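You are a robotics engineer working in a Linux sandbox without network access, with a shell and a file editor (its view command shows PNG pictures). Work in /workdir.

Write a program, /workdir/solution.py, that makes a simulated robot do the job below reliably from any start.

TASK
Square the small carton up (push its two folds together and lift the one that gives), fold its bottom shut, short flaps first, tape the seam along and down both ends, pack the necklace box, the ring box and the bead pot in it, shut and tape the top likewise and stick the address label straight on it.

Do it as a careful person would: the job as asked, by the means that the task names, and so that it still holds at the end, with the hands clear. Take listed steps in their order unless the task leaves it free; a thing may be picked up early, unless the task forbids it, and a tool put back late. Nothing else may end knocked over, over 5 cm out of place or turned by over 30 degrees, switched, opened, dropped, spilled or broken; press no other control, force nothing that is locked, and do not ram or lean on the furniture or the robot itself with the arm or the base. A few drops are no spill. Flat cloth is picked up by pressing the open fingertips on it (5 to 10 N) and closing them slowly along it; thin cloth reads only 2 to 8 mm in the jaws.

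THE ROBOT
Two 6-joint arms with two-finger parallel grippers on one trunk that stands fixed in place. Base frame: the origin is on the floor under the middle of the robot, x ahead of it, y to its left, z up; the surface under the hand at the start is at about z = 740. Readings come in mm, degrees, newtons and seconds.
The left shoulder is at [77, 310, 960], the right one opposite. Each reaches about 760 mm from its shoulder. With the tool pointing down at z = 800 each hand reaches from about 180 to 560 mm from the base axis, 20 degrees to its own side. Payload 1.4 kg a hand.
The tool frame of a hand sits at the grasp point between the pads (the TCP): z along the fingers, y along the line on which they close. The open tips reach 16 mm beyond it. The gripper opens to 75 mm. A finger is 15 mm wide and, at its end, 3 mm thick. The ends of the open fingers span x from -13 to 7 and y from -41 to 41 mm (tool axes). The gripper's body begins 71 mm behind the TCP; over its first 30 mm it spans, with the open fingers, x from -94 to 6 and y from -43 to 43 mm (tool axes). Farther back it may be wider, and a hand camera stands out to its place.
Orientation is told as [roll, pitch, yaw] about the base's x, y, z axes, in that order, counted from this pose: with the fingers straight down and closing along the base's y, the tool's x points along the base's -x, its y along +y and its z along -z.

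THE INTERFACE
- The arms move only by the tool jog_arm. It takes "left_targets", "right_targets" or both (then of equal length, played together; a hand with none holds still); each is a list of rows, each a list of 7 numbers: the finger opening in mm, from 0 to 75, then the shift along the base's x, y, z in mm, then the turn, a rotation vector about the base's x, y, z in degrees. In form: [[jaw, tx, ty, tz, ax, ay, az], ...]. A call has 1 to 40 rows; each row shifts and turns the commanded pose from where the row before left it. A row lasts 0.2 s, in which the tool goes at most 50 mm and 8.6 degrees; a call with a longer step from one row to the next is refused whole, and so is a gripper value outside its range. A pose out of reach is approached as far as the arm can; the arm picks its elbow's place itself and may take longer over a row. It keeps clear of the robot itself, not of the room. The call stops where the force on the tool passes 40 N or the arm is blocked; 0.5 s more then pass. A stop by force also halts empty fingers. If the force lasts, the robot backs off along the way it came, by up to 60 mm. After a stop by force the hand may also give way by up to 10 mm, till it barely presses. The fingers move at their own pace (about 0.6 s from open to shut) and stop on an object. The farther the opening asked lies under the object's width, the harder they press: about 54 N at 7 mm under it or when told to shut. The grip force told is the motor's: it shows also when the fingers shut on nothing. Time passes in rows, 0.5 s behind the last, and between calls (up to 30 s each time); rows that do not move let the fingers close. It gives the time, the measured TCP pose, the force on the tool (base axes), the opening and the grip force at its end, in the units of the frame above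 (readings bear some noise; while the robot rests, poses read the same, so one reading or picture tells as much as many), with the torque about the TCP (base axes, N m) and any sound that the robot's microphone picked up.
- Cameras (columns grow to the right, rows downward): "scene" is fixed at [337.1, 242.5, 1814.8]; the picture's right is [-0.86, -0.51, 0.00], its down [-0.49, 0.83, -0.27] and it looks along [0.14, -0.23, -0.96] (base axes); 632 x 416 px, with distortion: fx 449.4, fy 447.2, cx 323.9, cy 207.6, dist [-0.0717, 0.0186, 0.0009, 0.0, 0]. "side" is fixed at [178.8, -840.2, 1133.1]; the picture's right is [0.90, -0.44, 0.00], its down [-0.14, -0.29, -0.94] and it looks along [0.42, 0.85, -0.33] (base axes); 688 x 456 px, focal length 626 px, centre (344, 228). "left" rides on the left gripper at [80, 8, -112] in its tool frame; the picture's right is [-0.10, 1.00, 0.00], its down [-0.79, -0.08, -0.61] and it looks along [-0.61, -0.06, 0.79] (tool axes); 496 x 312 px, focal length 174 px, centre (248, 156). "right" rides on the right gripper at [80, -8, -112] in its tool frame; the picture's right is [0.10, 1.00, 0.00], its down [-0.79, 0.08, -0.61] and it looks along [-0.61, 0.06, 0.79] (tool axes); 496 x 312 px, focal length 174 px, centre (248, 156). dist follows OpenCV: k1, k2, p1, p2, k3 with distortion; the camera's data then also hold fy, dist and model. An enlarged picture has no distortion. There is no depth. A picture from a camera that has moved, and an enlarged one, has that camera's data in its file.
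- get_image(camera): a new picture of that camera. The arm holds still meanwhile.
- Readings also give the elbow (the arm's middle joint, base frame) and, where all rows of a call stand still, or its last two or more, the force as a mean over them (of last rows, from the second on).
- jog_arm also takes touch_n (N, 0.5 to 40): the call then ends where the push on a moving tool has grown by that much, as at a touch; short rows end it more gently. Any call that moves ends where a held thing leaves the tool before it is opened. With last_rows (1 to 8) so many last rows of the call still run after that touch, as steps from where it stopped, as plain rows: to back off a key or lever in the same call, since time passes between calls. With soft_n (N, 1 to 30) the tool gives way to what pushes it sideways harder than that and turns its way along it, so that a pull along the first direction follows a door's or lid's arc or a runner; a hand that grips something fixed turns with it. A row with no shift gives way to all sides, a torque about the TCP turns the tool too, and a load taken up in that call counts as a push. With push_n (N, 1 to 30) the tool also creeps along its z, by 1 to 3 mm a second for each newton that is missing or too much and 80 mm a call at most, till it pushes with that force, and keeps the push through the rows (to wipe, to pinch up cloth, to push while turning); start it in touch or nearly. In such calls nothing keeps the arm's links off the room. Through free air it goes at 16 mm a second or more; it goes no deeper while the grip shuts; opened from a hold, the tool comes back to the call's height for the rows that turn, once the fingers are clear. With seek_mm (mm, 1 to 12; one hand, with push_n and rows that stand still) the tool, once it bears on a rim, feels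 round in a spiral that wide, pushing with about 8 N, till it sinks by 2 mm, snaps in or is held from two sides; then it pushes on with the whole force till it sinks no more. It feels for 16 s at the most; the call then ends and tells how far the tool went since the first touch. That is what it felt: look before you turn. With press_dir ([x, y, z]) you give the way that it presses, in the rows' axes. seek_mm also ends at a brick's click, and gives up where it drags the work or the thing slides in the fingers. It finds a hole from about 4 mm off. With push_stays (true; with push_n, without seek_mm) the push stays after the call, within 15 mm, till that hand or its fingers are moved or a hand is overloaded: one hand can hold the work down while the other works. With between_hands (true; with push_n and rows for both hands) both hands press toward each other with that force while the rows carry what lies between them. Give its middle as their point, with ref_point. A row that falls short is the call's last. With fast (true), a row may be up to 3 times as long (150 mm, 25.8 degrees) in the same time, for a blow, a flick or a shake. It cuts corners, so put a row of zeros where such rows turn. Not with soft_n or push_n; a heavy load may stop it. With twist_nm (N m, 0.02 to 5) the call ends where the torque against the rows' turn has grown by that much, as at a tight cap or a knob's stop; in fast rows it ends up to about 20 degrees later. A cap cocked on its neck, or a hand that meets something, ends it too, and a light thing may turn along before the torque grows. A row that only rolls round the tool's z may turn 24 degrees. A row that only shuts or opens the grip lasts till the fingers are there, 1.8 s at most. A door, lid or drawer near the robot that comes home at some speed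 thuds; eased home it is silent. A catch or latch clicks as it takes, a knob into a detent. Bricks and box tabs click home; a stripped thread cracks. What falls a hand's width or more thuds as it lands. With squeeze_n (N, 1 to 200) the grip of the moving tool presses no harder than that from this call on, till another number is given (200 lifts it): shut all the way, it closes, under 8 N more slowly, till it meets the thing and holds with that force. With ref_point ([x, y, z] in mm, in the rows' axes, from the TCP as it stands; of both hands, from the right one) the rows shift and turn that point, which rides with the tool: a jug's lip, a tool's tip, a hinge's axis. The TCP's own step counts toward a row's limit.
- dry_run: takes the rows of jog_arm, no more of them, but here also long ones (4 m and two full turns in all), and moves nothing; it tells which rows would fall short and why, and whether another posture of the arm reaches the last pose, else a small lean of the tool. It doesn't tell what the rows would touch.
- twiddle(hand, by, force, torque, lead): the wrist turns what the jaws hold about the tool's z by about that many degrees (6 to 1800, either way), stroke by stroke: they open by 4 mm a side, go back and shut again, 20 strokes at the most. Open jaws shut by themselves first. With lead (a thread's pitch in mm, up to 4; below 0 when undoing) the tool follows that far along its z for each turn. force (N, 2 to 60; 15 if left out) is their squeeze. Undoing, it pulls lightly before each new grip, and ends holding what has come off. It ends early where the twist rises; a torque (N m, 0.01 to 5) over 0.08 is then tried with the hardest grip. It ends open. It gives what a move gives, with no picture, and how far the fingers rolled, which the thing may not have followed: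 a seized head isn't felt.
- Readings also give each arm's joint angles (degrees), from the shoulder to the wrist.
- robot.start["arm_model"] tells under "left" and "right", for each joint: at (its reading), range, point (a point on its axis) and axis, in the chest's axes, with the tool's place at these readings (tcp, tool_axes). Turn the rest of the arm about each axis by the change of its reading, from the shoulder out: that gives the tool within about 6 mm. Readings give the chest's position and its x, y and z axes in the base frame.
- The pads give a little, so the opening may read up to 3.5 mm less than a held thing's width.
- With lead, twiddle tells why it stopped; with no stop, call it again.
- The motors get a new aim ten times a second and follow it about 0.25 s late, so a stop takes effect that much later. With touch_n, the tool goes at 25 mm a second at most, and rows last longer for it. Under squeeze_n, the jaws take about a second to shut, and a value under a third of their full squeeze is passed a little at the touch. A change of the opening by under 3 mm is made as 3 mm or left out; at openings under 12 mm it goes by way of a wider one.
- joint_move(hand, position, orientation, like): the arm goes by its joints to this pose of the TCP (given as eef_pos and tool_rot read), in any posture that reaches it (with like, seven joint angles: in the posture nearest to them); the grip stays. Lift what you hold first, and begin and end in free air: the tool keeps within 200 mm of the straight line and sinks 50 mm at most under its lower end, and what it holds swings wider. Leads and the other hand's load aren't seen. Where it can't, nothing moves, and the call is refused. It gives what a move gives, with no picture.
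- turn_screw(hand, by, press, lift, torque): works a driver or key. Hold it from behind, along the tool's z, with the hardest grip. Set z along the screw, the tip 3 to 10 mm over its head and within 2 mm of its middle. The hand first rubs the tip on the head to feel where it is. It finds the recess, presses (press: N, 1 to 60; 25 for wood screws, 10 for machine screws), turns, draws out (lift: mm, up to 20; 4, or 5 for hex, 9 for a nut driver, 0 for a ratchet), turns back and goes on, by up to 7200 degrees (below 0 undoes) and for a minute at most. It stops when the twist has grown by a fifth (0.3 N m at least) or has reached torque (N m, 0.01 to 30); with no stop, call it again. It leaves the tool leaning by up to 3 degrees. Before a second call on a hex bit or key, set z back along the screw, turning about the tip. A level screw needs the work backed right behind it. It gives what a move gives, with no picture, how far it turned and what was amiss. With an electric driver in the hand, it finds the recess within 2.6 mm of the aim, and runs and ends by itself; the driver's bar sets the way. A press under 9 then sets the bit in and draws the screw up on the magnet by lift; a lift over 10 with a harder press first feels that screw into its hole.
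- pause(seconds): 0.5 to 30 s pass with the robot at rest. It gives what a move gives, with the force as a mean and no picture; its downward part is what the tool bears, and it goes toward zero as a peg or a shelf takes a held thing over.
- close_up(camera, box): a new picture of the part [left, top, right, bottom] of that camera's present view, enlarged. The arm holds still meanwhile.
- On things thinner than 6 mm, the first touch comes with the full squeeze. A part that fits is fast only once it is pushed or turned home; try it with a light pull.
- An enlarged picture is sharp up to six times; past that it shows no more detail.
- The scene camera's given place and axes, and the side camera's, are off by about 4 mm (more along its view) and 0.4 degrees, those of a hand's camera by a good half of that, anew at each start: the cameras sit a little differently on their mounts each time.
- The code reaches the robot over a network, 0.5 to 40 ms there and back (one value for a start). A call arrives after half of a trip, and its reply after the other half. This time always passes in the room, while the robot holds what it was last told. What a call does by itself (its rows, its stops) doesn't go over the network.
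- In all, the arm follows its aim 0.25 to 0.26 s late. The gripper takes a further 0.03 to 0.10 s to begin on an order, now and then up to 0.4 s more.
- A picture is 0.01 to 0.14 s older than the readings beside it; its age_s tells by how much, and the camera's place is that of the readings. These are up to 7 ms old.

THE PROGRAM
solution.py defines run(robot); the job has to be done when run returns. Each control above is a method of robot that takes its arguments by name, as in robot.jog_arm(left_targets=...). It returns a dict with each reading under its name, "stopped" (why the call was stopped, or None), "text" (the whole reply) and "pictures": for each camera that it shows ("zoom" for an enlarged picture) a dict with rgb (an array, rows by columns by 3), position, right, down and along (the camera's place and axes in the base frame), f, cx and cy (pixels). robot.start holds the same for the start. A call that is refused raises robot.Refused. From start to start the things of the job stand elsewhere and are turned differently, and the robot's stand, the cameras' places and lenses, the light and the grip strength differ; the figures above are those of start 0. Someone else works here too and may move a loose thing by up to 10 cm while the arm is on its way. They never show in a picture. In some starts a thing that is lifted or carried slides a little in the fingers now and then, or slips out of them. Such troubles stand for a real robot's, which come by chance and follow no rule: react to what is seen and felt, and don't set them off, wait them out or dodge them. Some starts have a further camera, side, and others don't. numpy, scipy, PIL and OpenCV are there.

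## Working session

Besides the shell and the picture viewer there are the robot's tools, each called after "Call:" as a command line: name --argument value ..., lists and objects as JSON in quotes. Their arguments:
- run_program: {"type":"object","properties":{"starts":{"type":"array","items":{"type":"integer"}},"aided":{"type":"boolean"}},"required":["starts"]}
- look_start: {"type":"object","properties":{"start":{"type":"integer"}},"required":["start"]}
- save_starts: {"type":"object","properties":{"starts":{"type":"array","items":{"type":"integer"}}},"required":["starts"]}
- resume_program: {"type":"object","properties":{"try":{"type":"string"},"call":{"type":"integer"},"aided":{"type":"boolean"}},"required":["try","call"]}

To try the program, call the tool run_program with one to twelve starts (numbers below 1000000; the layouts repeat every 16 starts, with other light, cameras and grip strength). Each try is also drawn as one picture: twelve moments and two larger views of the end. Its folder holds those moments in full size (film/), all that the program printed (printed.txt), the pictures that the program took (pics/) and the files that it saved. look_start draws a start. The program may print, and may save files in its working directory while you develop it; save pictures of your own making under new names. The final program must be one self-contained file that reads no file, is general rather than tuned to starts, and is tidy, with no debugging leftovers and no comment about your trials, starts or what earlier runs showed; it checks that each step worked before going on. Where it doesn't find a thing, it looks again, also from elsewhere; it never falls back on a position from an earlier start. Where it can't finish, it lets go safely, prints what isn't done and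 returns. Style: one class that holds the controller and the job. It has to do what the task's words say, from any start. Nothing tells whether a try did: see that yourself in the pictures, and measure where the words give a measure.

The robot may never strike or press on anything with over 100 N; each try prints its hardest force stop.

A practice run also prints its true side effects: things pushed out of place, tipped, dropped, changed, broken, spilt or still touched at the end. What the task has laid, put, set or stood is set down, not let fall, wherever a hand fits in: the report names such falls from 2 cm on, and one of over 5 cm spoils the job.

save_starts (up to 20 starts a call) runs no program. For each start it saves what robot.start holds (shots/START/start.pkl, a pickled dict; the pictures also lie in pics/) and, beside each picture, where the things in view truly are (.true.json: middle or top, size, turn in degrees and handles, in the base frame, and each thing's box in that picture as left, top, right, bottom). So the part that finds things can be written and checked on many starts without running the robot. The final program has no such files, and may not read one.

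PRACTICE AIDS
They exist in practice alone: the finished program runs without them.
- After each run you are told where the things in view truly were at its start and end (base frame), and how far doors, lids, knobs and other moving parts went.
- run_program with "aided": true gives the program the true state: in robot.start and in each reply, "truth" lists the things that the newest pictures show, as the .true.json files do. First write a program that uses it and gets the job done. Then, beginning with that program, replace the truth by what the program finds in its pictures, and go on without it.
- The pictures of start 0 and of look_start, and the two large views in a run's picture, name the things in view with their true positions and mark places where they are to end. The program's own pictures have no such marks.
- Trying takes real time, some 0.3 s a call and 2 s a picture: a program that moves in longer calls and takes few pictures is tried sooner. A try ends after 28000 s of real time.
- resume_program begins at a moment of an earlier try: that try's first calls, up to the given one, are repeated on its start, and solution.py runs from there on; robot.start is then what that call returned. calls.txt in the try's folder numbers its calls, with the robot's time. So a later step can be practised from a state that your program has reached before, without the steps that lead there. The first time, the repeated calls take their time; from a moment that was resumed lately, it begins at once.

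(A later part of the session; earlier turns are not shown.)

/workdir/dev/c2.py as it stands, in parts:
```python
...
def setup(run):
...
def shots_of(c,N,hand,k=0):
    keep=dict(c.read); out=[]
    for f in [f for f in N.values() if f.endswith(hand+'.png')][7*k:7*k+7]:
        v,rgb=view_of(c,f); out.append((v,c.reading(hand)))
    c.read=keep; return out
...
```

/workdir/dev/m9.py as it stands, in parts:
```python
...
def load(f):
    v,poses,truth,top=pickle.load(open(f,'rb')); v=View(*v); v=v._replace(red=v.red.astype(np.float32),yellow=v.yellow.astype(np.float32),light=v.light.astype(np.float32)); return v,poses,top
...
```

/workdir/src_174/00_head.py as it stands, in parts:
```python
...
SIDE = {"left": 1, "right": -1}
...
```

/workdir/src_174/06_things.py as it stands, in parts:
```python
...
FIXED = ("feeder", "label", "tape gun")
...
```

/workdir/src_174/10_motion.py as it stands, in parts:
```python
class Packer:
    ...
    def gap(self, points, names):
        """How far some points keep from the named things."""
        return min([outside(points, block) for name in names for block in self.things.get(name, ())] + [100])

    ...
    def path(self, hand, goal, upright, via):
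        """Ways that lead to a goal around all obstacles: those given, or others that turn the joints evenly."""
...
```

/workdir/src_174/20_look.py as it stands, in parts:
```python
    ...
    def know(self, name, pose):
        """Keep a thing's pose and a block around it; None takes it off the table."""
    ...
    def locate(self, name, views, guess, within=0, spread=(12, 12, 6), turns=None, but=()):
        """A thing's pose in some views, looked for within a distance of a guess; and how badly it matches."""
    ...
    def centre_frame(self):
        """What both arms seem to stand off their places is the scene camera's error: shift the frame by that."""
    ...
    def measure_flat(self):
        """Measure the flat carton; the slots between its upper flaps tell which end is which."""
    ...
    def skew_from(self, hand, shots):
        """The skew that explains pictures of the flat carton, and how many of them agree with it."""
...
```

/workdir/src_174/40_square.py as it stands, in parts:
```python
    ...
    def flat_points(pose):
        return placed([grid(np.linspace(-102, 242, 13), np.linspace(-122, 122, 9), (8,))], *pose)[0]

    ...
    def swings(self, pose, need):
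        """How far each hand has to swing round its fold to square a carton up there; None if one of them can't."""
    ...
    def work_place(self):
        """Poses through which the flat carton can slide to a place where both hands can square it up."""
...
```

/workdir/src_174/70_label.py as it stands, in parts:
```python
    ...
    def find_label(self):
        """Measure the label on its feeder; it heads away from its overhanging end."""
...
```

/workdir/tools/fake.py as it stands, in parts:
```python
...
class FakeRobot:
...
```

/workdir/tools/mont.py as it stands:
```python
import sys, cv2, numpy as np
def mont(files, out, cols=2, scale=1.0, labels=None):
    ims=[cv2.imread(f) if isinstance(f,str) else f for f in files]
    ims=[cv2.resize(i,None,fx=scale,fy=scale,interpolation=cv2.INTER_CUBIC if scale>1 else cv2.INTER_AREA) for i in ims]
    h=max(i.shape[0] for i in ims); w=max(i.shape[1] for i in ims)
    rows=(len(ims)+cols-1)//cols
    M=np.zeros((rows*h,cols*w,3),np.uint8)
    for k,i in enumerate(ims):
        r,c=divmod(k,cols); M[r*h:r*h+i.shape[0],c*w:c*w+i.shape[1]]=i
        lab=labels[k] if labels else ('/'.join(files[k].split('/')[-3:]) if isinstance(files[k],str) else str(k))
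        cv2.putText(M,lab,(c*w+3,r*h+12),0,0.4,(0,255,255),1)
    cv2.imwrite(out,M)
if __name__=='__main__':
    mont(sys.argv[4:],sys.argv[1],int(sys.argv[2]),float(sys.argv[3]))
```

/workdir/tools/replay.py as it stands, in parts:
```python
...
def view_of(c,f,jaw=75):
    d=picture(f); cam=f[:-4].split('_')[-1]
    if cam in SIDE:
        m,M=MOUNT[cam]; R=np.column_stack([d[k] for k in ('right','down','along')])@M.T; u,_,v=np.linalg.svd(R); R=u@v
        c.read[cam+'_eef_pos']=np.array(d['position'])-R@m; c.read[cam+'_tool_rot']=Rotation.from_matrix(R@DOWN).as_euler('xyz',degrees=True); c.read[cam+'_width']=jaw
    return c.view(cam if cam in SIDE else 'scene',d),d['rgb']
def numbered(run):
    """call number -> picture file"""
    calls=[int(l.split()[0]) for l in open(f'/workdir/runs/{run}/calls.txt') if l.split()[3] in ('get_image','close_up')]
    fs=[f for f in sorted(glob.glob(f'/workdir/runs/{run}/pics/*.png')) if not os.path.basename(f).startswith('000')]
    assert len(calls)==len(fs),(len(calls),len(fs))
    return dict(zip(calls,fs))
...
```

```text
truly, at the end (base frame, mm): small carton middle [491.0, -51.0, 792.0], turned -36.0 degrees; necklace box middle [463.0, -79.0, 760.0], turned -34.0 degrees; small carton inside top [449.0, -109.0, 748.0], turned -36.0 degrees; ring box middle [469.0, -152.0, 765.0], turned -125.0 degrees; bead pot middle [418.0, -121.0, 773.0], turned -109.0 degrees; address label middle [468.0, -82.0, 845.0], turned -126.0 degrees; red tape gun middle [449.0, -623.0, 769.0], turned 20.0 degrees
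truly, parts that move: small carton front bottom flap turns from 90 (shut) to 0 (open) degrees: 0 at the start, -0.9 to 90.3 on the way, 90 at the end; small carton left bottom flap turns from 90 (shut) to 0 (open) degrees: 0 at the start, 0 to 137.2 on the way, 89.7 at the end; small carton back bottom flap turns from 90 (shut) to 0 (open) degrees: 0 at the start, -20.4 to 90.3 on the way, 90 at the end; small carton right bottom flap turns from 90 (shut) to 0 (open) degrees: -0 at the start, -0 to 131.7 on the way, 89.7 at the end; small carton left wall turns from 90 (shut) to 0 (open) degrees: 2 at the start, 2 to 135 on the way, 89.6 at the end; small carton back wall turns from 90 (shut) to 0 (open) degrees: 178 at the start, 45 to 178 on the way, 90.4 at the end; small carton right wall turns from 90 (shut) to 0 (open) degrees: 2 at the start, 2 to 135 on the way, 89.6 at the end; small carton left top flap turns from 90 (shut) to 0 (open) degrees: 0 at the start, -1.5 to 133.2 on the way, 89.8 at the end
trouble: the bead pot is out of reach
trouble: an arm was stopped (stopped in row 4 (left hand): the force on the tool passed its limit at 40 N (the readings are from after the stop); the commanded pose is now the measured one)
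The carton is packed, taped and labelled.

start 143: the program ran to its end; ended at 1266 s after 660 calls; force stops 0; side effects: none; picture: runs/174_start143/film.png
truly, at the start (base frame, mm): small carton middle [413.0, -93.0, 742.0], turned -92.0 degrees; necklace box middle [471.0, 102.0, 753.0], turned -90.0 degrees; small carton inside top [369.0, -91.0, 813.0], turned -92.0 degrees; ring box middle [585.0, 39.0, 758.0], turned 108.0 degrees; bead pot middle [316.0, 65.0, 767.0], turned 53.0 degrees; address label middle [586.0, 186.0, 815.0], turned -79.0 degrees; small carton back bottom flap middle [322.0, -229.0, 751.0], turned to 0.0 degrees (shut 90.0, open 0.0); small carton front bottom flap middle [327.0, -90.0, 742.0], turned to 0.0 degrees (shut 90.0, open 0.0); small carton left bottom flap middle [332.0, -60.0, 748.0], turned to 0.0 degrees (shut 90.0, open 0.0); small carton back wall middle [409.0, -232.0, 751.0], turned to 178.0 degrees (shut 90.0, open 0.0); small carton left wall middle [414.0, -62.0, 748.0], turned to 2.0 degrees (shut 90.0, open 0.0); small carton back top flap middle [495.0, -235.0, 751.0], turned to 0.0 degrees (shut 90.0, open 0.0); small carton front top flap middle [500.0, -96.0, 742.0], turned to 0.0 degrees (shut 90.0, open 0.0); small carton left top flap middle [497.0, -65.0, 748.0], turned to 0.0 degrees (shut 90.0, open 0.0); label feeder middle [624.0, 194.0, 777.0], turned -79.0 degrees; red tape gun middle [499.0, -463.0, 769.0], turned 5.0 degrees
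truly, at the end (base frame, mm): small carton middle [492.0, -53.0, 792.0], turned -38.0 degrees; necklace box middle [466.0, -80.0, 760.0], turned 144.0 degrees; small carton inside top [448.0, -110.0, 748.0], turned -38.0 degrees; ring box middle [466.0, -151.0, 765.0], turned 51.0 degrees; bead pot middle [424.0, -124.0, 773.0], turned 71.0 degrees; address label middle [468.0, -83.0, 845.0], turned -129.0 degrees; red tape gun middle [492.0, -463.0, 769.0], turned 5.0 degrees
truly, parts that move: small carton back bottom flap turns from 90 (shut) to 0 (open) degrees: 0 at the start, -18.8 to 90.3 on the way, 90 at the end; small carton front bottom flap turns from 90 (shut) to 0 (open) degrees: 0 at the start, 0 to 90.3 on the way, 90 at the end; small carton left bottom flap turns from 90 (shut) to 0 (open) degrees: 0 at the start, 0 to 136.9 on the way, 89.7 at the end; small carton back wall turns from 90 (shut) to 0 (open) degrees: 178 at the start, 45 to 178 on the way, 90.8 at the end; small carton left wall turns from 90 (shut) to 0 (open) degrees: 2 at the start, 2 to 135 on the way, 89.2 at the end; small carton back top flap turns from 90 (shut) to 0 (open) degrees: 0 at the start, 0 to 90.3 on the way, 90.2 at the end; small carton front top flap turns from 90 (shut) to 0 (open) degrees: 0 at the start, -20.9 to 90.3 on the way, 90.3 at the end; small carton left top flap turns from 90 (shut) to 0 (open) degrees: 0 at the start, -1.6 to 132.9 on the way, 90 at the end
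The carton is packed, taped and labelled.

start 144: the program ran to its end; ended at 1526 s after 750 calls; force stops 0; side effects: none; picture: runs/174_start144/film.png
truly, at the start (base frame, mm): small carton middle [552.0, -164.0, 742.0], turned -96.0 degrees; necklace box middle [378.0, 56.0, 753.0], turned 81.0 degrees; small carton inside top [508.0, -159.0, 813.0], turned -96.0 degrees; ring box middle [292.0, 49.0, 758.0], turned 53.0 degrees; bead pot middle [315.0, 266.0, 767.0], turned 86.0 degrees; address label middle [554.0, 98.0, 815.0], turned -69.0 degrees; small carton front bottom flap middle [466.0, -155.0, 742.0], turned to 0.0 degrees (shut 90.0, open 0.0); small carton back bottom flap middle [451.0, -294.0, 751.0], turned to 0.0 degrees (shut 90.0, open 0.0); small carton left bottom flap middle [473.0, -125.0, 748.0], turned to 0.0 degrees (shut 90.0, open 0.0); small carton back wall middle [537.0, -303.0, 751.0], turned to 178.0 degrees (shut 90.0, open 0.0); small carton left wall middle [555.0, -134.0, 748.0], turned to 2.0 degrees (shut 90.0, open 0.0); small carton left top flap middle [637.0, -143.0, 748.0], turned to 0.0 degrees (shut 90.0, open 0.0); small carton front top flap middle [638.0, -174.0, 742.0], turned to 0.0 degrees (shut 90.0, open 0.0); small carton back top flap middle [623.0, -313.0, 751.0], turned to 0.0 degrees (shut 90.0, open 0.0); red tape gun middle [449.0, -513.0, 769.0], turned 5.0 degrees; label feeder middle [589.0, 111.0, 777.0], turned -69.0 degrees
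truly, at the end (base frame, mm): small carton middle [495.0, -51.0, 792.0], turned -37.0 degrees; necklace box middle [469.0, -76.0, 760.0], turned -34.0 degrees; small carton inside top [453.0, -109.0, 748.0], turned -37.0 degrees; ring box middle [475.0, -150.0, 765.0], turned -126.0 degrees; bead pot middle [426.0, -123.0, 773.0], turned -99.0 degrees; address label middle [473.0, -81.0, 845.0], turned -127.0 degrees; red tape gun middle [443.0, -518.0, 769.0], turned 5.0 degrees
truly, parts that move: small carton front bottom flap turns from 90 (shut) to 0 (open) degrees: 0 at the start, -1.5 to 90.3 on the way, 90 at the end; small carton back bottom flap turns from 90 (shut) to 0 (open) degrees: 0 at the start, -22.4 to 90.3 on the way, 90 at the end; small carton left bottom flap turns from 90 (shut) to 0 (open) degrees: 0 at the start, 0 to 137.1 on the way, 89.7 at the end; small carton back wall turns from 90 (shut) to 0 (open) degrees: 178 at the start, 45 to 178 on the way, 90.2 at the end; small carton left wall turns from 90 (shut) to 0 (open) degrees: 2 at the start, 2 to 135 on the way, 89.8 at the end; small carton left top flap turns from 90 (shut) to 0 (open) degrees: 0 at the start, -1.5 to 133.4 on the way, 89.9 at the end; small carton front top flap turns from 90 (shut) to 0 (open) degrees: 0 at the start, -17.8 to 90.3 on the way, 90.3 at the end; small carton back top flap turns from 90 (shut) to 0 (open) degrees: 0 at the start, 0 to 90.3 on the way, 90.2 at the end
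trouble: an arm was stopped (stopped in row 1 (right hand): the held thing left the tool; the commanded pose is now the measured one)
trouble: an arm was stopped (stopped in row 6 (right hand): the held thing left the tool; the commanded pose is now the measured one)
The carton is packed, taped and labelled.

start 145: the program ran to its end; ended at 1395 s after 733 calls; force stops 0; side effects: none; picture: runs/174_start145/film.png
truly, at the start (base frame, mm): small carton middle [483.0, -184.0, 742.0], turned -76.0 degrees; necklace box middle [617.0, 108.0, 753.0], turned 135.0 degrees; small carton inside top [440.0, -195.0, 813.0], turned -76.0 degrees; ring box middle [410.0, -26.0, 758.0], turned -113.0 degrees; bead pot middle [414.0, 57.0, 767.0], turned -9.0 degrees; address label middle [680.0, -91.0, 815.0], turned -58.0 degrees; small carton left bottom flap middle [396.0, -175.0, 748.0], turned to 0.0 degrees (shut 90.0, open 0.0); small carton front bottom flap middle [399.0, -205.0, 742.0], turned to 0.0 degrees (shut 90.0, open 0.0); small carton back bottom flap middle [434.0, -341.0, 751.0], turned to 0.0 degrees (shut 90.0, open 0.0); small carton right bottom flap middle [445.0, -369.0, 744.0], turned to -0.0 degrees (shut 90.0, open 0.0); small carton left wall middle [476.0, -155.0, 748.0], turned to 2.0 degrees (shut 90.0, open 0.0); small carton back wall middle [517.0, -319.0, 751.0], turned to 178.0 degrees (shut 90.0, open 0.0); small carton right wall middle [525.0, -349.0, 744.0], turned to 2.0 degrees (shut 90.0, open 0.0); small carton left top flap middle [556.0, -134.0, 748.0], turned to 0.0 degrees (shut 90.0, open 0.0); small carton front top flap middle [567.0, -163.0, 742.0], turned to 0.0 degrees (shut 90.0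, open 0.0); small carton back top flap middle [601.0, -298.0, 751.0], turned to 0.0 degrees (shut 90.0, open 0.0)
truly, at the end (base frame, mm): small carton middle [491.0, -149.0, 792.0], turned -56.0 degrees; necklace box middle [459.0, -162.0, 760.0], turned -56.0 degrees; small carton inside top [431.0, -188.0, 748.0], turned -56.0 degrees; ring box middle [439.0, -235.0, 765.0], turned -148.0 degrees; bead pot middle [405.0, -192.0, 773.0], turned 152.0 degrees; address label middle [461.0, -170.0, 845.0], turned -146.0 degrees; small carton back wall middle [372.0, -229.0, 792.0], turned to 90.5 degrees (shut 90.0, open 0.0); small carton back top flap middle [401.0, -209.0, 843.0], turned to 90.2 degrees (shut 90.0, open 0.0); small carton right top flap middle [468.0, -244.0, 839.0], turned to 90.0 degrees (shut 90.0, open 0.0); red tape gun middle [545.0, -611.0, 769.0], turned 4.0 degrees; small carton right wall middle [487.0, -274.0, 792.0], turned to 89.5 degrees (shut 90.0, open 0.0); small carton back bottom flap middle [401.0, -209.0, 742.0], turned to 90.0 degrees (shut 90.0, open 0.0)
truly, parts that move: small carton left bottom flap turns from 90 (shut) to 0 (open) degrees: 0 at the start, 0 to 136.4 on the way, 89.7 at the end; small carton front bottom flap turns from 90 (shut) to 0 (open) degrees: 0 at the start, -1 to 90.3 on the way, 90 at the end; small carton back bottom flap turns from 90 (shut) to 0 (open) degrees: 0 at the start, -18.4 to 90.3 on the way, 90 at the end; small carton right bottom flap turns from 90 (shut) to 0 (open) degrees: -0 at the start, -0 to 124.8 on the way, 89.7 at the end; small carton left wall turns from 90 (shut) to 0 (open) degrees: 2 at the start, 2 to 135 on the way, 89.5 at the end; small carton back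 wall turns from 90 (shut) to 0 (open) degrees: 178 at the start, 45 to 178 on the way, 90.5 at the end; small carton right wall turns from 90 (shut) to 0 (open) degrees: 2 at the start, 2 to 135 on the way, 89.5 at the end; small carton left top flap turns from 90 (shut) to 0 (open) degrees: 0 at the start, -1.5 to 133.1 on the way, 90 at the end
trouble: an arm was stopped (stopped in row 6 (right hand): the held thing left the tool; the commanded pose is now the measured one)
The carton is packed, taped and labelled.

start 146: the program ran to its end; ended at 1318 s after 670 calls; force stops 0; side effects: none; picture: runs/174_start146/film.png
truly, at the start (base frame, mm): small carton middle [438.0, -122.0, 742.0], turned -90.0 degrees; necklace box middle [497.0, 101.0, 753.0], turned 110.0 degrees; small carton inside top [394.0, -122.0, 813.0], turned -90.0 degrees; ring box middle [560.0, 265.0, 758.0], turned 19.0 degrees; bead pot middle [370.0, 194.0, 767.0], turned -110.0 degrees; address label middle [660.0, 131.0, 815.0], turned -120.0 degrees; small carton left bottom flap middle [356.0, -91.0, 748.0], turned to 0.0 degrees (shut 90.0, open 0.0); small carton front bottom flap middle [352.0, -122.0, 742.0], turned to 0.0 degrees (shut 90.0, open 0.0); small carton back bottom flap middle [351.0, -261.0, 751.0], turned to 0.0 degrees (shut 90.0, open 0.0); small carton left wall middle [439.0, -92.0, 748.0], turned to 2.0 degrees (shut 90.0, open 0.0); small carton right bottom flap middle [355.0, -292.0, 744.0], turned to -0.0 degrees (shut 90.0, open 0.0); small carton back wall middle [437.0, -262.0, 751.0], turned to 178.0 degrees (shut 90.0, open 0.0); small carton right wall middle [437.0, -293.0, 744.0], turned to 2.0 degrees (shut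 90.0, open 0.0); small carton left top flap middle [521.0, -93.0, 748.0], turned to 0.0 degrees (shut 90.0, open 0.0); small carton front top flap middle [525.0, -123.0, 742.0], turned to 0.0 degrees (shut 90.0, open 0.0); small carton back top flap middle [524.0, -263.0, 751.0], turned to 0.0 degrees (shut 90.0, open 0.0)
truly, at the end (base frame, mm): small carton middle [487.0, -50.0, 792.0], turned -37.0 degrees; necklace box middle [459.0, -78.0, 760.0], turned -37.0 degrees; small carton inside top [443.0, -107.0, 748.0], turned -37.0 degrees; ring box middle [460.0, -149.0, 765.0], turned -126.0 degrees; bead pot middle [418.0, -122.0, 773.0], turned -84.0 degrees; address label middle [464.0, -77.0, 845.0], turned -126.0 degrees; red tape gun middle [550.0, -523.0, 769.0], turned 6.0 degrees
truly, parts that move: small carton left bottom flap turns from 90 (shut) to 0 (open) degrees: 0 at the start, 0 to 136 on the way, 89.7 at the end; small carton front bottom flap turns from 90 (shut) to 0 (open) degrees: 0 at the start, -0.1 to 90.3 on the way, 90 at the end; small carton back bottom flap turns from 90 (shut) to 0 (open) degrees: 0 at the start, -20.7 to 90.3 on the way, 90 at the end; small carton left wall turns from 90 (shut) to 0 (open) degrees: 2 at the start, 2 to 135 on the way, 89.7 at the end; small carton right bottom flap turns from 90 (shut) to 0 (open) degrees: -0 at the start, -0 to 130.2 on the way, 89.7 at the end; small carton back wall turns from 90 (shut) to 0 (open) degrees: 178 at the start, 45 to 178 on the way, 90.3 at the end; small carton right wall turns from 90 (shut) to 0 (open) degrees: 2 at the start, 2 to 135 on the way, 89.7 at the end; small carton left top flap turns from 90 (shut) to 0 (open) degrees: 0 at the start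, -2 to 133 on the way, 90 at the end
trouble: an arm was stopped (stopped in row 7 (left hand): the held thing left the tool; the commanded pose is now the measured one)
The carton is packed, taped and labelled.

start 147: the program ran to its end; ended at 1309 s after 668 calls; force stops 0; side effects: none; picture: runs/174_start147/film.png
truly, at the start (base frame, mm): small carton middle [449.0, -176.0, 742.0], turned 13.0 degrees; necklace box middle [453.0, 86.0, 753.0], turned -86.0 degrees; small carton inside top [459.0, -220.0, 813.0], turned 13.0 degrees; ring box middle [375.0, 43.0, 758.0], turned -52.0 degrees; bead pot middle [376.0, 126.0, 767.0], turned 144.0 degrees; address label middle [629.0, 96.0, 815.0], turned -112.0 degrees; small carton left top flap middle [401.0, -103.0, 748.0], turned to 0.0 degrees (shut 90.0, open 0.0); small carton left wall middle [420.0, -183.0, 748.0], turned to 2.0 degrees (shut 90.0, open 0.0); small carton front top flap middle [429.0, -92.0, 742.0], turned to 0.0 degrees (shut 90.0, open 0.0); small carton left bottom flap middle [438.0, -263.0, 748.0], turned to 0.0 degrees (shut 90.0, open 0.0); small carton front bottom flap middle [468.0, -260.0, 742.0], turned to 0.0 degrees (shut 90.0, open 0.0); small carton back top flap middle [566.0, -61.0, 751.0], turned to 0.0 degrees (shut 90.0, open 0.0); small carton back wall middle [585.0, -145.0, 751.0], turned to 178.0 degrees (shut 90.0, open 0.0); small carton back bottom flap middle [605.0, -229.0, 751.0], turned to 0.0 degrees (shut 90.0, open 0.0); small carton right top flap middle [596.0, -58.0, 744.0], turned to -0.0 degrees (shut 90.0, open 0.0)
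truly, at the end (base frame, mm): small carton middle [478.0, -49.0, 792.0], turned -36.0 degrees; necklace box middle [452.0, -77.0, 760.0], turned 147.0 degrees; small carton inside top [436.0, -107.0, 748.0], turned -36.0 degrees; ring box middle [430.0, -139.0, 768.0], turned -125.0 degrees; bead pot middle [396.0, -115.0, 774.0], turned 178.0 degrees; address label middle [462.0, -79.0, 845.0], turned -127.0 degrees; red tape gun middle [494.0, -514.0, 769.0], turned 6.0 degrees
truly, parts that move: small carton left top flap turns from 90 (shut) to 0 (open) degrees: 0 at the start, -1.6 to 119.9 on the way, 90 at the end; small carton left wall turns from 90 (shut) to 0 (open) degrees: 2 at the start, 2 to 135 on the way, 89.2 at the end; small carton front top flap turns from 90 (shut) to 0 (open) degrees: 0 at the start, -23.2 to 90.3 on the way, 90.3 at the end; small carton left bottom flap turns from 90 (shut) to 0 (open) degrees: 0 at the start, 0 to 136.5 on the way, 89.7 at the end; small carton front bottom flap turns from 90 (shut) to 0 (open) degrees: 0 at the start, 0 to 90.3 on the way, 90 at the end; small carton back top flap turns from 90 (shut) to 0 (open) degrees: 0 at the start, -0.4 to 90.3 on the way, 90.2 at the end; small carton back wall turns from 90 (shut) to 0 (open) degrees: 178 at the start, 45 to 178 on the way, 90.8 at the end; small carton back bottom flap turns from 90 (shut) to 0 (open) degrees: 0 at the start, -22.1 to 90.3 on the way, 90 at the end
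The carton is packed, taped and labelled.

start 148: the program ran to its end; ended at 1391 s after 704 calls; force stops 0; side effects: none; picture: runs/174_start148/film.png
truly, at the start (base frame, mm): small carton middle [475.0, -249.0, 742.0], turned 0.0 degrees; necklace box middle [431.0, 43.0, 753.0], turned 179.0 degrees; small carton inside top [475.0, -293.0, 813.0], turned 0.0 degrees; ring box middle [463.0, -61.0, 758.0], turned 178.0 degrees; bead pot middle [521.0, 140.0, 767.0], turned 166.0 degrees; address label middle [617.0, 81.0, 815.0], turned -78.0 degrees; small carton left top flap middle [445.0, -166.0, 748.0], turned to 0.0 degrees (shut 90.0, open 0.0); small carton left wall middle [445.0, -249.0, 748.0], turned to 2.0 degrees (shut 90.0, open 0.0); small carton front top flap middle [475.0, -162.0, 742.0], turned to 0.0 degrees (shut 90.0, open 0.0); small carton left bottom flap middle [444.0, -331.0, 748.0], turned to 0.0 degrees (shut 90.0, open 0.0); small carton front bottom flap middle [475.0, -335.0, 742.0], turned to 0.0 degrees (shut 90.0, open 0.0); small carton back top flap middle [615.0, -163.0, 751.0], turned to 0.0 degrees (shut 90.0, open 0.0); small carton back wall middle [615.0, -249.0, 751.0], turned to 178.0 degrees (shut 90.0, open 0.0); small carton back bottom flap middle [614.0, -335.0, 751.0], turned to 0.0 degrees (shut 90.0, open 0.0); small carton right top flap middle [645.0, -166.0, 744.0], turned to -0.0 degrees (shut 90.0, open 0.0)
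truly, at the end (base frame, mm): small carton middle [484.0, -49.0, 792.0], turned -38.0 degrees; necklace box middle [463.0, -78.0, 760.0], turned 142.0 degrees; small carton inside top [440.0, -105.0, 748.0], turned -38.0 degrees; ring box middle [460.0, -149.0, 765.0], turned 143.0 degrees; bead pot middle [415.0, -120.0, 773.0], turned -21.0 degrees; address label middle [462.0, -77.0, 845.0], turned -129.0 degrees; red tape gun middle [501.0, -522.0, 769.0], turned 6.0 degrees
truly, parts that move: small carton left top flap turns from 90 (shut) to 0 (open) degrees: 0 at the start, -1.5 to 133.3 on the way, 90 at the end; small carton left wall turns from 90 (shut) to 0 (open) degrees: 2 at the start, 2 to 135 on the way, 89.1 at the end; small carton front top flap turns from 90 (shut) to 0 (open) degrees: 0 at the start, -19.9 to 90.3 on the way, 90.3 at the end; small carton left bottom flap turns from 90 (shut) to 0 (open) degrees: 0 at the start, 0 to 136.2 on the way, 89.7 at the end; small carton front bottom flap turns from 90 (shut) to 0 (open) degrees: 0 at the start, -1.2 to 90.3 on the way, 90 at the end; small carton back top flap turns from 90 (shut) to 0 (open) degrees: 0 at the start, 0 to 90.3 on the way, 90.2 at the end; small carton back wall turns from 90 (shut) to 0 (open) degrees: 178 at the start, 45 to 178 on the way, 90.9 at the end; small carton back bottom flap turns from 90 (shut) to 0 (open) degrees: 0 at the start, -21 to 90.3 on the way, 90 at the end
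trouble: an arm was stopped (stopped in row 5 (right hand): the held thing left the tool; the commanded pose is now the measured one)
The carton is packed, taped and labelled.

start 149: the program ran to its end; ended at 1287 s after 645 calls; force stops 0; side effects: none; picture: runs/174_start149/film.png
truly, at the start (base frame, mm): small carton middle [419.0, -54.0, 742.0], turned -90.0 degrees; necklace box middle [346.0, 379.0, 753.0], turned -2.0 degrees; small carton inside top [374.0, -54.0, 813.0], turned -90.0 degrees; ring box middle [310.0, 113.0, 758.0], turned -62.0 degrees; bead pot middle [350.0, 215.0, 767.0], turned -30.0 degrees; address label middle [458.0, 208.0, 815.0], turned -103.0 degrees; small carton left bottom flap middle [336.0, -24.0, 748.0], turned to 0.0 degrees (shut 90.0, open 0.0); small carton front bottom flap middle [333.0, -54.0, 742.0], turned to 0.0 degrees (shut 90.0, open 0.0); small carton left wall middle [419.0, -24.0, 748.0], turned to 2.0 degrees (shut 90.0, open 0.0); small carton back bottom flap middle [333.0, -194.0, 751.0], turned to 0.0 degrees (shut 90.0, open 0.0); small carton back wall middle [419.0, -194.0, 751.0], turned to 178.0 degrees (shut 90.0, open 0.0); label feeder middle [495.0, 199.0, 777.0], turned -103.0 degrees; small carton left top flap middle [501.0, -24.0, 748.0], turned to 0.0 degrees (shut 90.0, open 0.0); small carton front top flap middle [505.0, -54.0, 742.0], turned to 0.0 degrees (shut 90.0, open 0.0); small carton back top flap middle [506.0, -194.0, 751.0], turned to 0.0 degrees (shut 90.0, open 0.0)
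truly, at the end (base frame, mm): small carton middle [477.0, -51.0, 792.0], turned -37.0 degrees; necklace box middle [451.0, -77.0, 760.0], turned -33.0 degrees; small carton inside top [434.0, -109.0, 748.0], turned -37.0 degrees; ring box middle [451.0, -147.0, 765.0], turned -128.0 degrees; bead pot middle [407.0, -124.0, 773.0], turned 154.0 degrees; address label middle [454.0, -81.0, 845.0], turned -126.0 degrees; red tape gun middle [429.0, -414.0, 769.0], turned 5.0 degrees
truly, parts that move: small carton left bottom flap turns from 90 (shut) to 0 (open) degrees: 0 at the start, 0 to 136 on the way, 89.7 at the end; small carton front bottom flap turns from 90 (shut) to 0 (open) degrees: 0 at the start, -1 to 90.3 on the way, 90 at the end; small carton left wall turns from 90 (shut) to 0 (open) degrees: 2 at the start, 2 to 135 on the way, 89.1 at the end; small carton back bottom flap turns from 90 (shut) to 0 (open) degrees: 0 at the start, -22.8 to 90.3 on the way, 90 at the end; small carton back wall turns from 90 (shut) to 0 (open) degrees: 178 at the start, 45 to 178 on the way, 90.9 at the end; small carton left top flap turns from 90 (shut) to 0 (open) degrees: 0 at the start, -1.8 to 131.4 on the way, 90 at the end; small carton front top flap turns from 90 (shut) to 0 (open) degrees: 0 at the start, -22.7 to 90.3 on the way, 90.3 at the end; small carton back top flap turns from 90 (shut) to 0 (open) degrees: 0 at the start, 0 to 90.3 on the way, 90.2 at the end
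The carton is packed, taped and labelled.

start 150: the program ran to its end; ended at 1362 s after 694 calls; force stops 0; side effects: none; picture: runs/174_start150/film.png
truly, at the start (base frame, mm): small carton middle [381.0, -57.0, 742.0], turned -58.0 degrees; necklace box middle [415.0, 233.0, 753.0], turned 32.0 degrees; small carton inside top [343.0, -80.0, 813.0], turned -58.0 degrees; ring box middle [595.0, 11.0, 758.0], turned -173.0 degrees; bead pot middle [393.0, 112.0, 767.0], turned 92.0 degrees; address label middle [535.0, 241.0, 815.0], turned -88.0 degrees; small carton left bottom flap middle [295.0, -74.0, 748.0], turned to 0.0 degrees (shut 90.0, open 0.0); small carton front bottom flap middle [307.0, -102.0, 742.0], turned to 0.0 degrees (shut 90.0, open 0.0); small carton left wall middle [365.0, -31.0, 748.0], turned to 2.0 degrees (shut 90.0, open 0.0); small carton back bottom flap middle [380.0, -221.0, 751.0], turned to 0.0 degrees (shut 90.0, open 0.0); small carton left top flap middle [435.0, 12.0, 748.0], turned to 0.0 degrees (shut 90.0, open 0.0); small carton back wall middle [454.0, -176.0, 751.0], turned to 178.0 degrees (shut 90.0, open 0.0); small carton right bottom flap middle [400.0, -245.0, 744.0], turned to -0.0 degrees (shut 90.0, open 0.0); small carton front top flap middle [454.0, -11.0, 742.0], turned to 0.0 degrees (shut 90.0, open 0.0); small carton right wall middle [470.0, -202.0, 744.0], turned to 2.0 degrees (shut 90.0, open 0.0); small carton back top flap middle [528.0, -131.0, 751.0], turned to 0.0 degrees (shut 90.0, open 0.0)
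truly, at the end (base frame, mm): small carton middle [491.0, -55.0, 792.0], turned -35.0 degrees; necklace box middle [463.0, -81.0, 760.0], turned -32.0 degrees; small carton inside top [449.0, -114.0, 748.0], turned -35.0 degrees; ring box middle [467.0, -155.0, 765.0], turned 53.0 degrees; bead pot middle [424.0, -129.0, 773.0], turned 161.0 degrees; address label middle [469.0, -84.0, 845.0], turned -126.0 degrees; red tape gun middle [445.0, -471.0, 769.0], turned 6.0 degrees
truly, parts that move: small carton left bottom flap turns from 90 (shut) to 0 (open) degrees: 0 at the start, 0 to 135.1 on the way, 89.7 at the end; small carton front bottom flap turns from 90 (shut) to 0 (open) degrees: 0 at the start, 0 to 90.3 on the way, 90 at the end; small carton left wall turns from 90 (shut) to 0 (open) degrees: 2 at the start, 2 to 135 on the way, 89.1 at the end; small carton back bottom flap turns from 90 (shut) to 0 (open) degrees: 0 at the start, -22.6 to 90.3 on the way, 90 at the end; small carton left top flap turns from 90 (shut) to 0 (open) degrees: 0 at the start, -1.5 to 132.3 on the way, 90 at the end; small carton back wall turns from 90 (shut) to 0 (open) degrees: 178 at the start, 45 to 178 on the way, 90.9 at the end; small carton right bottom flap turns from 90 (shut) to 0 (open) degrees: -0 at the start, -0 to 132 on the way, 89.7 at the end; small carton front top flap turns from 90 (shut) to 0 (open) degrees: 0 at the start, -17.7 to 90.3 on the way, 90.3 at the end
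trouble: an arm was stopped (stopped in row 30 (right hand): the held thing left the tool; the commanded pose is now the measured one)
The carton is packed, taped and labelled.
```

View /workdir/runs/174_start139/film.png

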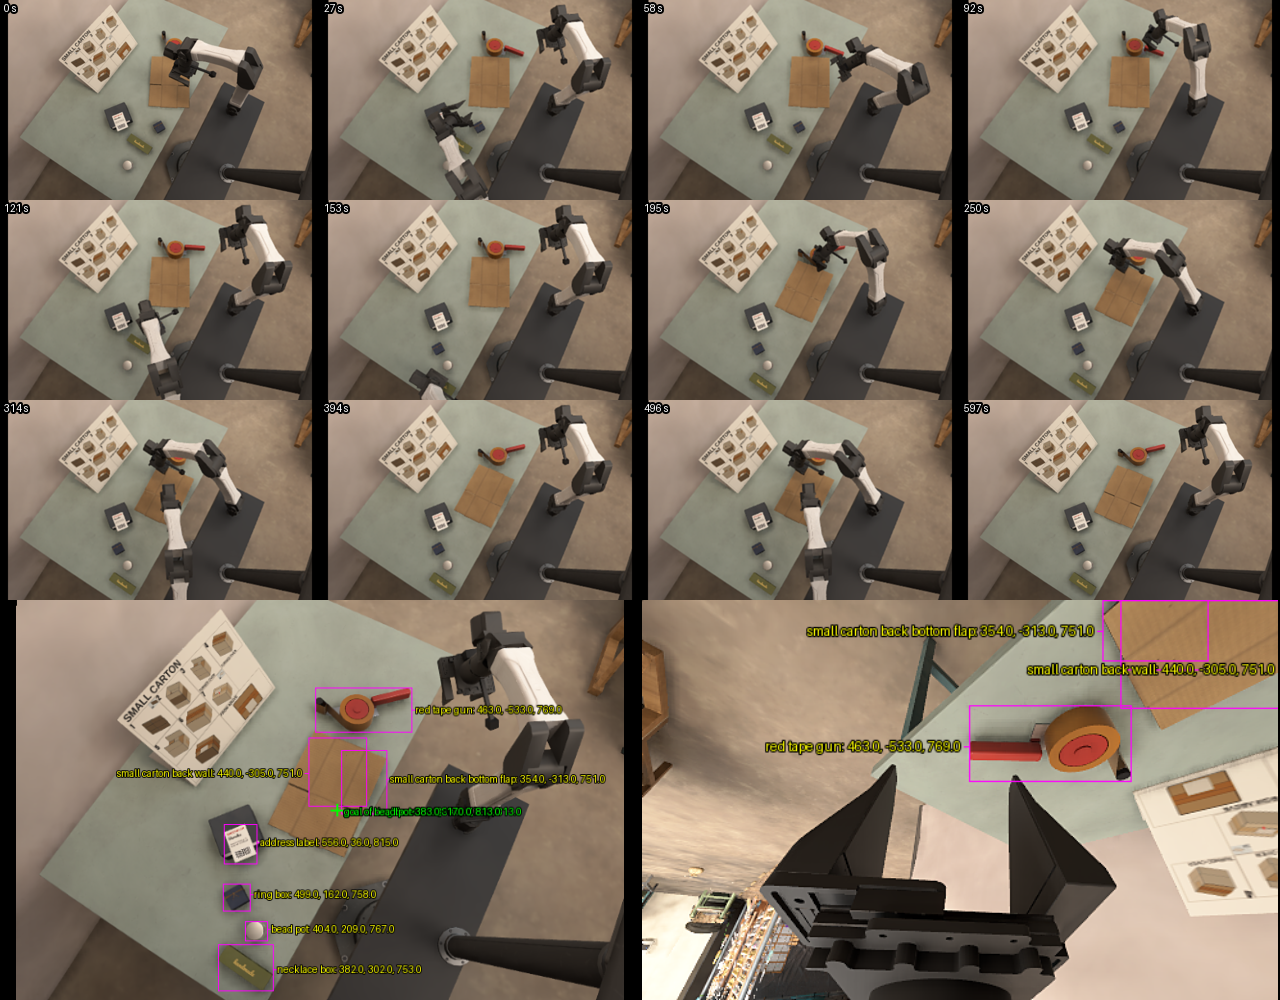

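```bash
cd /workdir && ls runs/174_start139 && ls runs/174_start139/pics | tr '\n' ' ' && cut -c1-150 runs/174_start139/calls.txt | awk 'NR>60' | grep -v jog_arm | head -80; cat tools/replay.py; cat dev/c2.py
```

```text
calls.txt
film
film.png
pics
printed.txt
solution.py
000_left.json 000_left.png 000_right.json 000_right.png 000_scene.json 000_scene.png 000_side.json 000_side.png 006_zoom.json 006_zoom.png 007_zoom.json 007_zoom.png 010_left.json 010_left.png 012_left.json 012_left.png 015_left.json 015_left.png 018_left.json 018_left.png 020_left.json 020_left.png 023_left.json 023_left.png 025_left.json 025_left.png 028_zoom.json 028_zoom.png 031_right.json 031_right.png 034_right.json 034_right.png 036_right.json 036_right.png 039_right.json 039_right.png 041_right.json 041_right.png 044_right.json 044_right.png 046_right.json 046_right.png 049_zoom.json 049_zoom.png 050_left.json 050_left.png 051_right.json 051_right.png 052_zoom.json 052_zoom.png 054_zoom.json 054_zoom.png 057_right.json 057_right.png 061_right.json 061_right.png 068_right.json 068_right.png 076_zoom.json 076_zoom.png 077_zoom.json 077_zoom.png 080_left.json 080_left.png 084_left.json 084_left.png 098_left.json 098_left.png 103_left.json 103_left.png 117_zoom.json 117_zoom.png 121_zoom.json 121_zoom.png 129_zoom.json 129_zoom.png 130_zoom.json 130_zoom.png 134_zoom.json 134_zoom.png 142_zoom.json 142_zoom.png 143_zoom.json 143_zoom.png 147_zoom.json 147_zoom.png 155_zoom.json 155_zoom.png 156_zoom.json 156_zoom.png 160_zoom.json 160_zoom.png 168_zoom.json 168_zoom.png 169_zoom.json 169_zoom.png 173_zoom.json 173_zoom.png 181_zoom.json 181_zoom.png 182_zoom.json 182_zoom.png 186_zoom.json 186_zoom.png 194_zoom.json 194_zoom.png 195_zoom.json 195_zoom.png 198_zoom.json 198_zoom.png 206_zoom.json 206_zoom.png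 207_zoom.json 207_zoom.png 211_zoom.json 211_zoom.png 218_zoom.json 218_zoom.png 224_zoom.json 224_zoom.png 225_zoom.json 225_zoom.png 228_zoom.json 228_zoom.png 236_zoom.json 236_zoom.png 237_zoom.json 237_zoom.png 240_zoom.json 240_zoom.png 248_zoom.json 248_zoom.png 249_zoom.json 249_zoom.png 253_zoom.json 253_zoom.png 260_zoom.json 260_zoom.png 261_zoom.json 261_zoom.png 265_zoom.json 265_zoom.png 272_zoom.json 272_zoom.png 273_zoom.json 273_zoom.png 277_zoom.json 277_zoom.png 300_zoom.json 300_zoom.png 301_zoom.json 301_zoom.png 302_zoom.json 302_zoom.png 305_zoom.json 305_zoom.png 313_zoom.json 313_zoom.png 314_zoom.json 314_zoom.png 61 114.5 s close_up
62 114.5 s close_up
64 121.3 s get_image
68 124.5 s get_image
80 142.8 s get_image
84 145.6 s get_image
96 162.9 s close_up
99 172.8 s close_up
106 191.9 s close_up
107 192.1 s close_up
110 200.6 s close_up
117 216.2 s close_up
118 216.5 s close_up
121 226.6 s close_up
128 245.8 s close_up
129 246.1 s close_up
132 256.0 s close_up
139 274.6 s close_up
140 274.9 s close_up
143 284.9 s close_up
150 303.5 s close_up
151 303.9 s close_up
154 313.7 s close_up
161 332.7 s close_up
162 333.0 s close_up
165 342.9 s close_up
172 361.8 s close_up
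173 362.2 s close_up
176 372.1 s close_up
183 391.1 s close_up
188 398.6 s close_up
189 398.9 s close_up
192 408.9 s close_up
199 427.4 s close_up
200 427.8 s close_up
203 437.7 s close_up
210 456.3 s close_up
211 456.6 s close_up
214 466.7 s close_up
221 485.3 s close_up
222 485.6 s close_up
225 495.7 s close_up
232 514.6 s close_up
233 514.9 s close_up
236 522.9 s close_up
258 566.9 s close_up
259 567.4 s close_up
260 567.7 s close_up
263 577.6 s close_up
270 596.8 s close_up
271 597.1 s close_up
exec(open('/workdir/tools/fake.py').read().split('class Fake(')[0])
import glob, os
class _U(pickle.Unpickler):
    def persistent_load(self, n): return globals()[n]
_S=pickle.load(open('/workdir/shots/0/start.pkl','rb'))
def _mount(h):
    c=Packer(FakeRobot(0)); p,R=c.reading(h); pic=_S['pictures'][h]
    return R.T@(np.array(pic['position'])-p), R.T@np.column_stack([pic[k] for k in ('right','down','along')])
MOUNT={h:_mount(h) for h in SIDE}
def picture(f):
    d=json.load(open(f[:-4]+'.json')); d['rgb']=cv2.imread(f)[...,::-1]; return d
def state(ck):
    c=Packer(FakeRobot(0)); d,kw=_U(open(f'/workdir/ck/{ck}.pkl','rb')).load(); c.__dict__.update(d); return c
def view_of(c,f,jaw=75):
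    d=picture(f); cam=f[:-4].split('_')[-1]
    if cam in SIDE:
        m,M=MOUNT[cam]; R=np.column_stack([d[k] for k in ('right','down','along')])@M.T; u,_,v=np.linalg.svd(R); R=u@v
        c.read[cam+'_eef_pos']=np.array(d['position'])-R@m; c.read[cam+'_tool_rot']=Rotation.from_matrix(R@DOWN).as_euler('xyz',degrees=True); c.read[cam+'_width']=jaw
    return c.view(cam if cam in SIDE else 'scene',d),d['rgb']
def numbered(run):
    """call number -> picture file"""
    calls=[int(l.split()[0]) for l in open(f'/workdir/runs/{run}/calls.txt') if l.split()[3] in ('get_image','close_up')]
    fs=[f for f in sorted(glob.glob(f'/workdir/runs/{run}/pics/*.png')) if not os.path.basename(f).startswith('000')]
    assert len(calls)==len(fs),(len(calls),len(fs))
    return dict(zip(calls,fs))
def cks(run): return sorted(int(f.split('_')[-1][:-4]) for f in glob.glob(f"/workdir/ck/{run.replace('start','')}_*.pkl"))
def before(run,n): return state(f"{run.replace('start','')}_{max(k for k in cks(run) if k<n)}")
def draw(rgb,view,parts,col=(255,255,0),k=1):
    out=rgb
    for part in parts: cv2.polylines(out,[cv2.convexHull(np.round((project(view,part)*k-0.5)*16).astype(np.int32))],True,col,1,cv2.LINE_AA,4)
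    return out
def show(sight):
    v,m,kn=sight; return (np.dstack([m*kn,m*kn,m*kn+0.4*~kn])*255).clip(0,255).astype(np.uint8)
import sys; sys.path.insert(0,'/workdir/tools')
from mont import mont
_state=state
def state(ck):
    c=_state(ck); g=c.poses.get('tape gun')
    if g is not None and len(g)==3: c.know('tape gun',(*g,0,0))
    if c.gun_home is not None and len(c.gun_home)==3: c.gun_home=vec(*c.gun_home,0,0)
    return c
exec(open('/workdir/tools/replay.py').read())
import sys
def setup(run):
    N=numbered(run); c=Packer(FakeRobot(0)); ks=sorted(N)
    c.scene=picture(f'/workdir/runs/{run}/pics/000_scene.png')
    for h in SIDE:
        s=SIDE[h]; w=touch(vec(230,540*s,990),turn(Z,50*s)@turn(Y,-20)@DOWN,75); c.read[h+'_eef_pos']=w.p; c.read[h+'_tool_rot']=Rotation.from_matrix(w.R@DOWN).as_euler('xyz',degrees=True)
    view,_=view_of(c,N[ks[0]]); c.find_table(view)
    for name in ("tape gun","flat carton","feeder",*GOODS):
        pose,m=c.locate(name,[view],(*MIDDLE,*KINDS[name].rests[0]),1500)
        if m<0.4: c.know(name,pose)
    v,_=view_of(c,N[ks[1]]); c.overview=lambda *a:v; c.measure_flat()
    return c,N
def shots_of(c,N,hand,k=0):
    keep=dict(c.read); out=[]
    for f in [f for f in N.values() if f.endswith(hand+'.png')][7*k:7*k+7]:
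        v,rgb=view_of(c,f); out.append((v,c.reading(hand)))
    c.read=keep; return out
if __name__=='__main__':
    _fit=fit
    def fit(*a,**k):
        r=_fit(*a,**k)
        if len(r[0])==6: print('   ',r[0].round(1),round(r[2],3))
        return r
    np.set_printoptions(precision=1,suppress=True,linewidth=200)
    for run in sys.argv[1:]:
        c,N=setup(run); print(run,c.poses['flat carton'])
        for hand in ('right',):
            print(hand,c.skew_from(hand,shots_of(c,N,hand)))
```

```bash
cd /workdir && sed -n '95,120p;232,271p' runs/174_start139/calls.txt | cut -c1-200; cat > dev/c3.py <<'E'
exec(open('/workdir/dev/c2.py').read().split("if __name__")[0])
np.set_printoptions(precision=1,suppress=True,linewidth=200)
run=sys.argv[1]
c,N=setup(run)
print({k:v for k,v in c.poses.items()})
for hand in SIDE:
    c.skew[hand],ag=c.skew_from(hand,shots_of(c,N,hand)); print(hand,c.skew[hand],ag)
c.centre_frame(); print('err',c.scene_error)
ks=sorted(N)
z=[k for k in ks if N[k].endswith('zoom.png')]
print(z)
v,_=view_of(c,N[z[4]]); c.overview=lambda *a:v
print('label',c.find_label())
pickle.dump({k:v for k,v in c.__dict__.items() if k not in('robot','overview')},open('/tmp/c139.pkl','wb'))
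E
python3 dev/c3.py 174_start139
```

```text
95 162.8 s jog_arm
96 162.9 s close_up
97 166.4 s jog_arm
98 172.7 s jog_arm
99 172.8 s close_up
100 173.9 s jog_arm
101 177.1 s jog_arm
102 180.6 s jog_arm
103 182.6 s jog_arm
104 188.4 s jog_arm
105 191.9 s jog_arm
106 191.9 s close_up
107 192.1 s close_up
108 195.1 s jog_arm
109 200.6 s jog_arm
110 200.6 s close_up
111 203.0 s jog_arm
112 204.5 s jog_arm
113 206.8 s jog_arm
114 208.2 s jog_arm
115 210.8 s jog_arm
116 216.2 s jog_arm
117 216.2 s close_up
118 216.5 s close_up
119 220.3 s jog_arm
120 226.6 s jog_arm
232 514.6 s close_up
233 514.9 s close_up
234 517.8 s jog_arm
235 522.9 s jog_arm
236 522.9 s close_up
237 524.3 s jog_arm
238 526.7 s jog_arm
239 531.0 s jog_arm
240 533.1 s jog_arm
241 535.1 s jog_arm
242 537.6 s jog_arm
243 540.0 s jog_arm
244 542.7 s jog_arm
245 545.0 s jog_arm
246 547.4 s jog_arm
247 548.9 s jog_arm
248 550.2 s jog_arm
249 551.2 s jog_arm
250 552.1 s jog_arm
251 553.0 s jog_arm
252 554.0 s jog_arm
253 556.5 s jog_arm
254 557.8 s jog_arm
255 559.2 s jog_arm
256 564.3 s jog_arm
257 566.9 s jog_arm
258 566.9 s close_up
259 567.4 s close_up
260 567.7 s close_up
261 571.7 s jog_arm
262 577.6 s jog_arm
263 577.6 s close_up
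264 578.8 s jog_arm
265 580.9 s jog_arm
266 585.5 s jog_arm
267 587.2 s jog_arm
268 593.3 s jog_arm
269 596.7 s jog_arm
270 596.8 s close_up
271 597.1 s close_up
{'tape gun': array([ 502.5, -552. ,    5.6,    0. ,    0. ]), 'feeder': array([595. ,  16.7, -35.9]), 'necklace box': array([422. ,  88. ,  -3.7,   0. ]), 'ring box': array([373.3, -45.9, -31.5,   0. ]), 'bead pot': array([414.3, 212.8,  -8.3,   0. ]), 'flat carton': array([ 427.3, -267. ,  -63.4])}
left [ 0.3  0.   0.  -3.4  0.2  4.1 -8.6  9.5 -0.8  0.1 -2.7  2.9] 7
right [ 0.3  0.   0.5  2.4  2.   0.1 21.   9.8  0.6 -0.8  3.7  2.4] 7
err [-6.2 -9.6  0. ]
[5, 6, 22, 38, 41, 43, 61, 62, 96, 99, 106, 107, 110, 117, 118, 121, 128, 129, 132, 139, 140, 143, 150, 151, 154, 161, 162, 165, 172, 173, 176, 183, 188, 189, 192, 199, 200, 203, 210, 211, 214, 221, 222, 225, 232, 233, 236, 258, 259, 260, 263, 270, 271]
label (array([559.7,  28.6, 815. ]), np.float64(-37.14602801855795))
```

```bash
cd /workdir && cat > dev/c4.py <<'E'
exec(open('/workdir/tools/replay.py').read())
np.set_printoptions(precision=1,suppress=True,linewidth=200)
run='174_start139'; N=numbered(run)
c=Packer(FakeRobot(0)); c.__dict__.update(pickle.load(open('/tmp/c139.pkl','rb')))
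c.know('ring box',(499,162,150,0)); c.know('necklace box',(382,302,177,0))
c.know('tape gun',c.locate('tape gun',[view_of(c,N[96])[0]],(463,-533,46,0,0),100)[0])
print(c.poses)
for k in (96,106,117,128,139,150,161,172,188,199,210,221,232,259,270):
    v,_=view_of(c,N[k]); c.overview=lambda *a:v; c.measure_flat(); p=c.poses['flat carton']
    try: path=c.work_place(); g=path[-1]
    except Trouble as t: g=t
    print(k,p,'gapF',[round(c.gap(c.flat_points(p),[n]),1) for n in FIXED],'swings',c.swings(p,3.5),c.swings(p,2),'goal',g)
E
python3 dev/c4.py
```

```text
{'feeder': array([588.8,   7. , -35.9]), 'bead pot': array([408.1, 203.1,  -8.3,   0. ]), 'flat carton': array([ 421.1, -276.7,  -63.4]), 'label': array([559.7,  28.6, -37.1]), 'ring box': array([499., 162., 150.,   0.]), 'necklace box': array([382., 302., 177.,   0.]), 'tape gun': array([ 487.2, -558.8,   26. ,    0. ,    0. ])}
96 [ 421.6 -277.6  -63.4] gapF [100, 100, np.float64(-3.0)] swings None None goal [ 440. -180.  -84.]
106 [ 444.9 -202.1  -85.4] gapF [np.float64(37.0), np.float64(76.5), np.float64(30.2)] swings [10, 48] [10, 40] goal [ 444.9 -202.1  -85.4]
117 [ 444.5 -202.8  -85.2] gapF [np.float64(37.7), np.float64(77.0), np.float64(30.0)] swings [10, 48] [10, 48] goal [ 444.5 -202.8  -85.2]
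128 [ 434.5 -182.3  -86.6] gapF [np.float64(27.6), np.float64(65.7), np.float64(46.0)] swings [10, 24] [10, 16] goal [ 434.5 -182.3  -86.6]
139 [ 434.3 -181.8  -86.6] gapF [np.float64(27.3), np.float64(65.4), np.float64(46.5)] swings [10, 16] [10, 16] goal [ 434.3 -181.8  -86.6]
150 [ 433.4 -179.4  -86.7] gapF [np.float64(26.0), np.float64(64.2), np.float64(48.9)] swings [10, 16] [10, 16] goal [ 433.4 -179.4  -86.7]
161 [ 433.3 -178.9  -86.8] gapF [np.float64(25.7), np.float64(63.9), np.float64(49.3)] swings [10, 16] [10, 16] goal [ 433.3 -178.9  -86.8]
172 [ 433.  -177.7  -87. ] gapF [np.float64(25.0), np.float64(63.4), np.float64(50.2)] swings [10, 16] [10, 16] goal [ 433.  -177.7  -87. ]
188 [ 432.6 -176.5  -87.3] gapF [np.float64(24.5), np.float64(62.9), np.float64(51.1)] swings [10, 16] [10, 16] goal [ 432.6 -176.5  -87.3]
199 [ 432.7 -176.3  -87.3] gapF [np.float64(24.2), np.float64(62.7), np.float64(51.3)] swings [10, 16] [10, 16] goal [ 432.7 -176.3  -87.3]
210 [ 432.5 -176.2  -87.2] gapF [np.float64(24.2), np.float64(62.7), np.float64(51.5)] swings [10, 16] [10, 16] goal [ 432.5 -176.2  -87.2]
221 [ 432.7 -176.   -87.3] gapF [np.float64(23.9), np.float64(62.5), np.float64(51.6)] swings [10, 16] [10, 16] goal [ 432.7 -176.   -87.3]
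232 [ 432.5 -175.4  -87.5] gapF [np.float64(23.6), np.float64(62.3), np.float64(52.1)] swings [10, 16] [10, 16] goal [ 432.5 -175.4  -87.5]
259 [ 394.5 -109.8  -79.5] gapF [np.float64(9.6), np.float64(41.2), 100] swings [0, 16] [0, 16] goal [ 440. -180.  -84.]
270 [ 430.  -170.9  -85. ] gapF [np.float64(20.3), np.float64(59.7), np.float64(60.3)] swings [0, 16] [0, 16] goal [ 430.  -170.9  -85. ]
```

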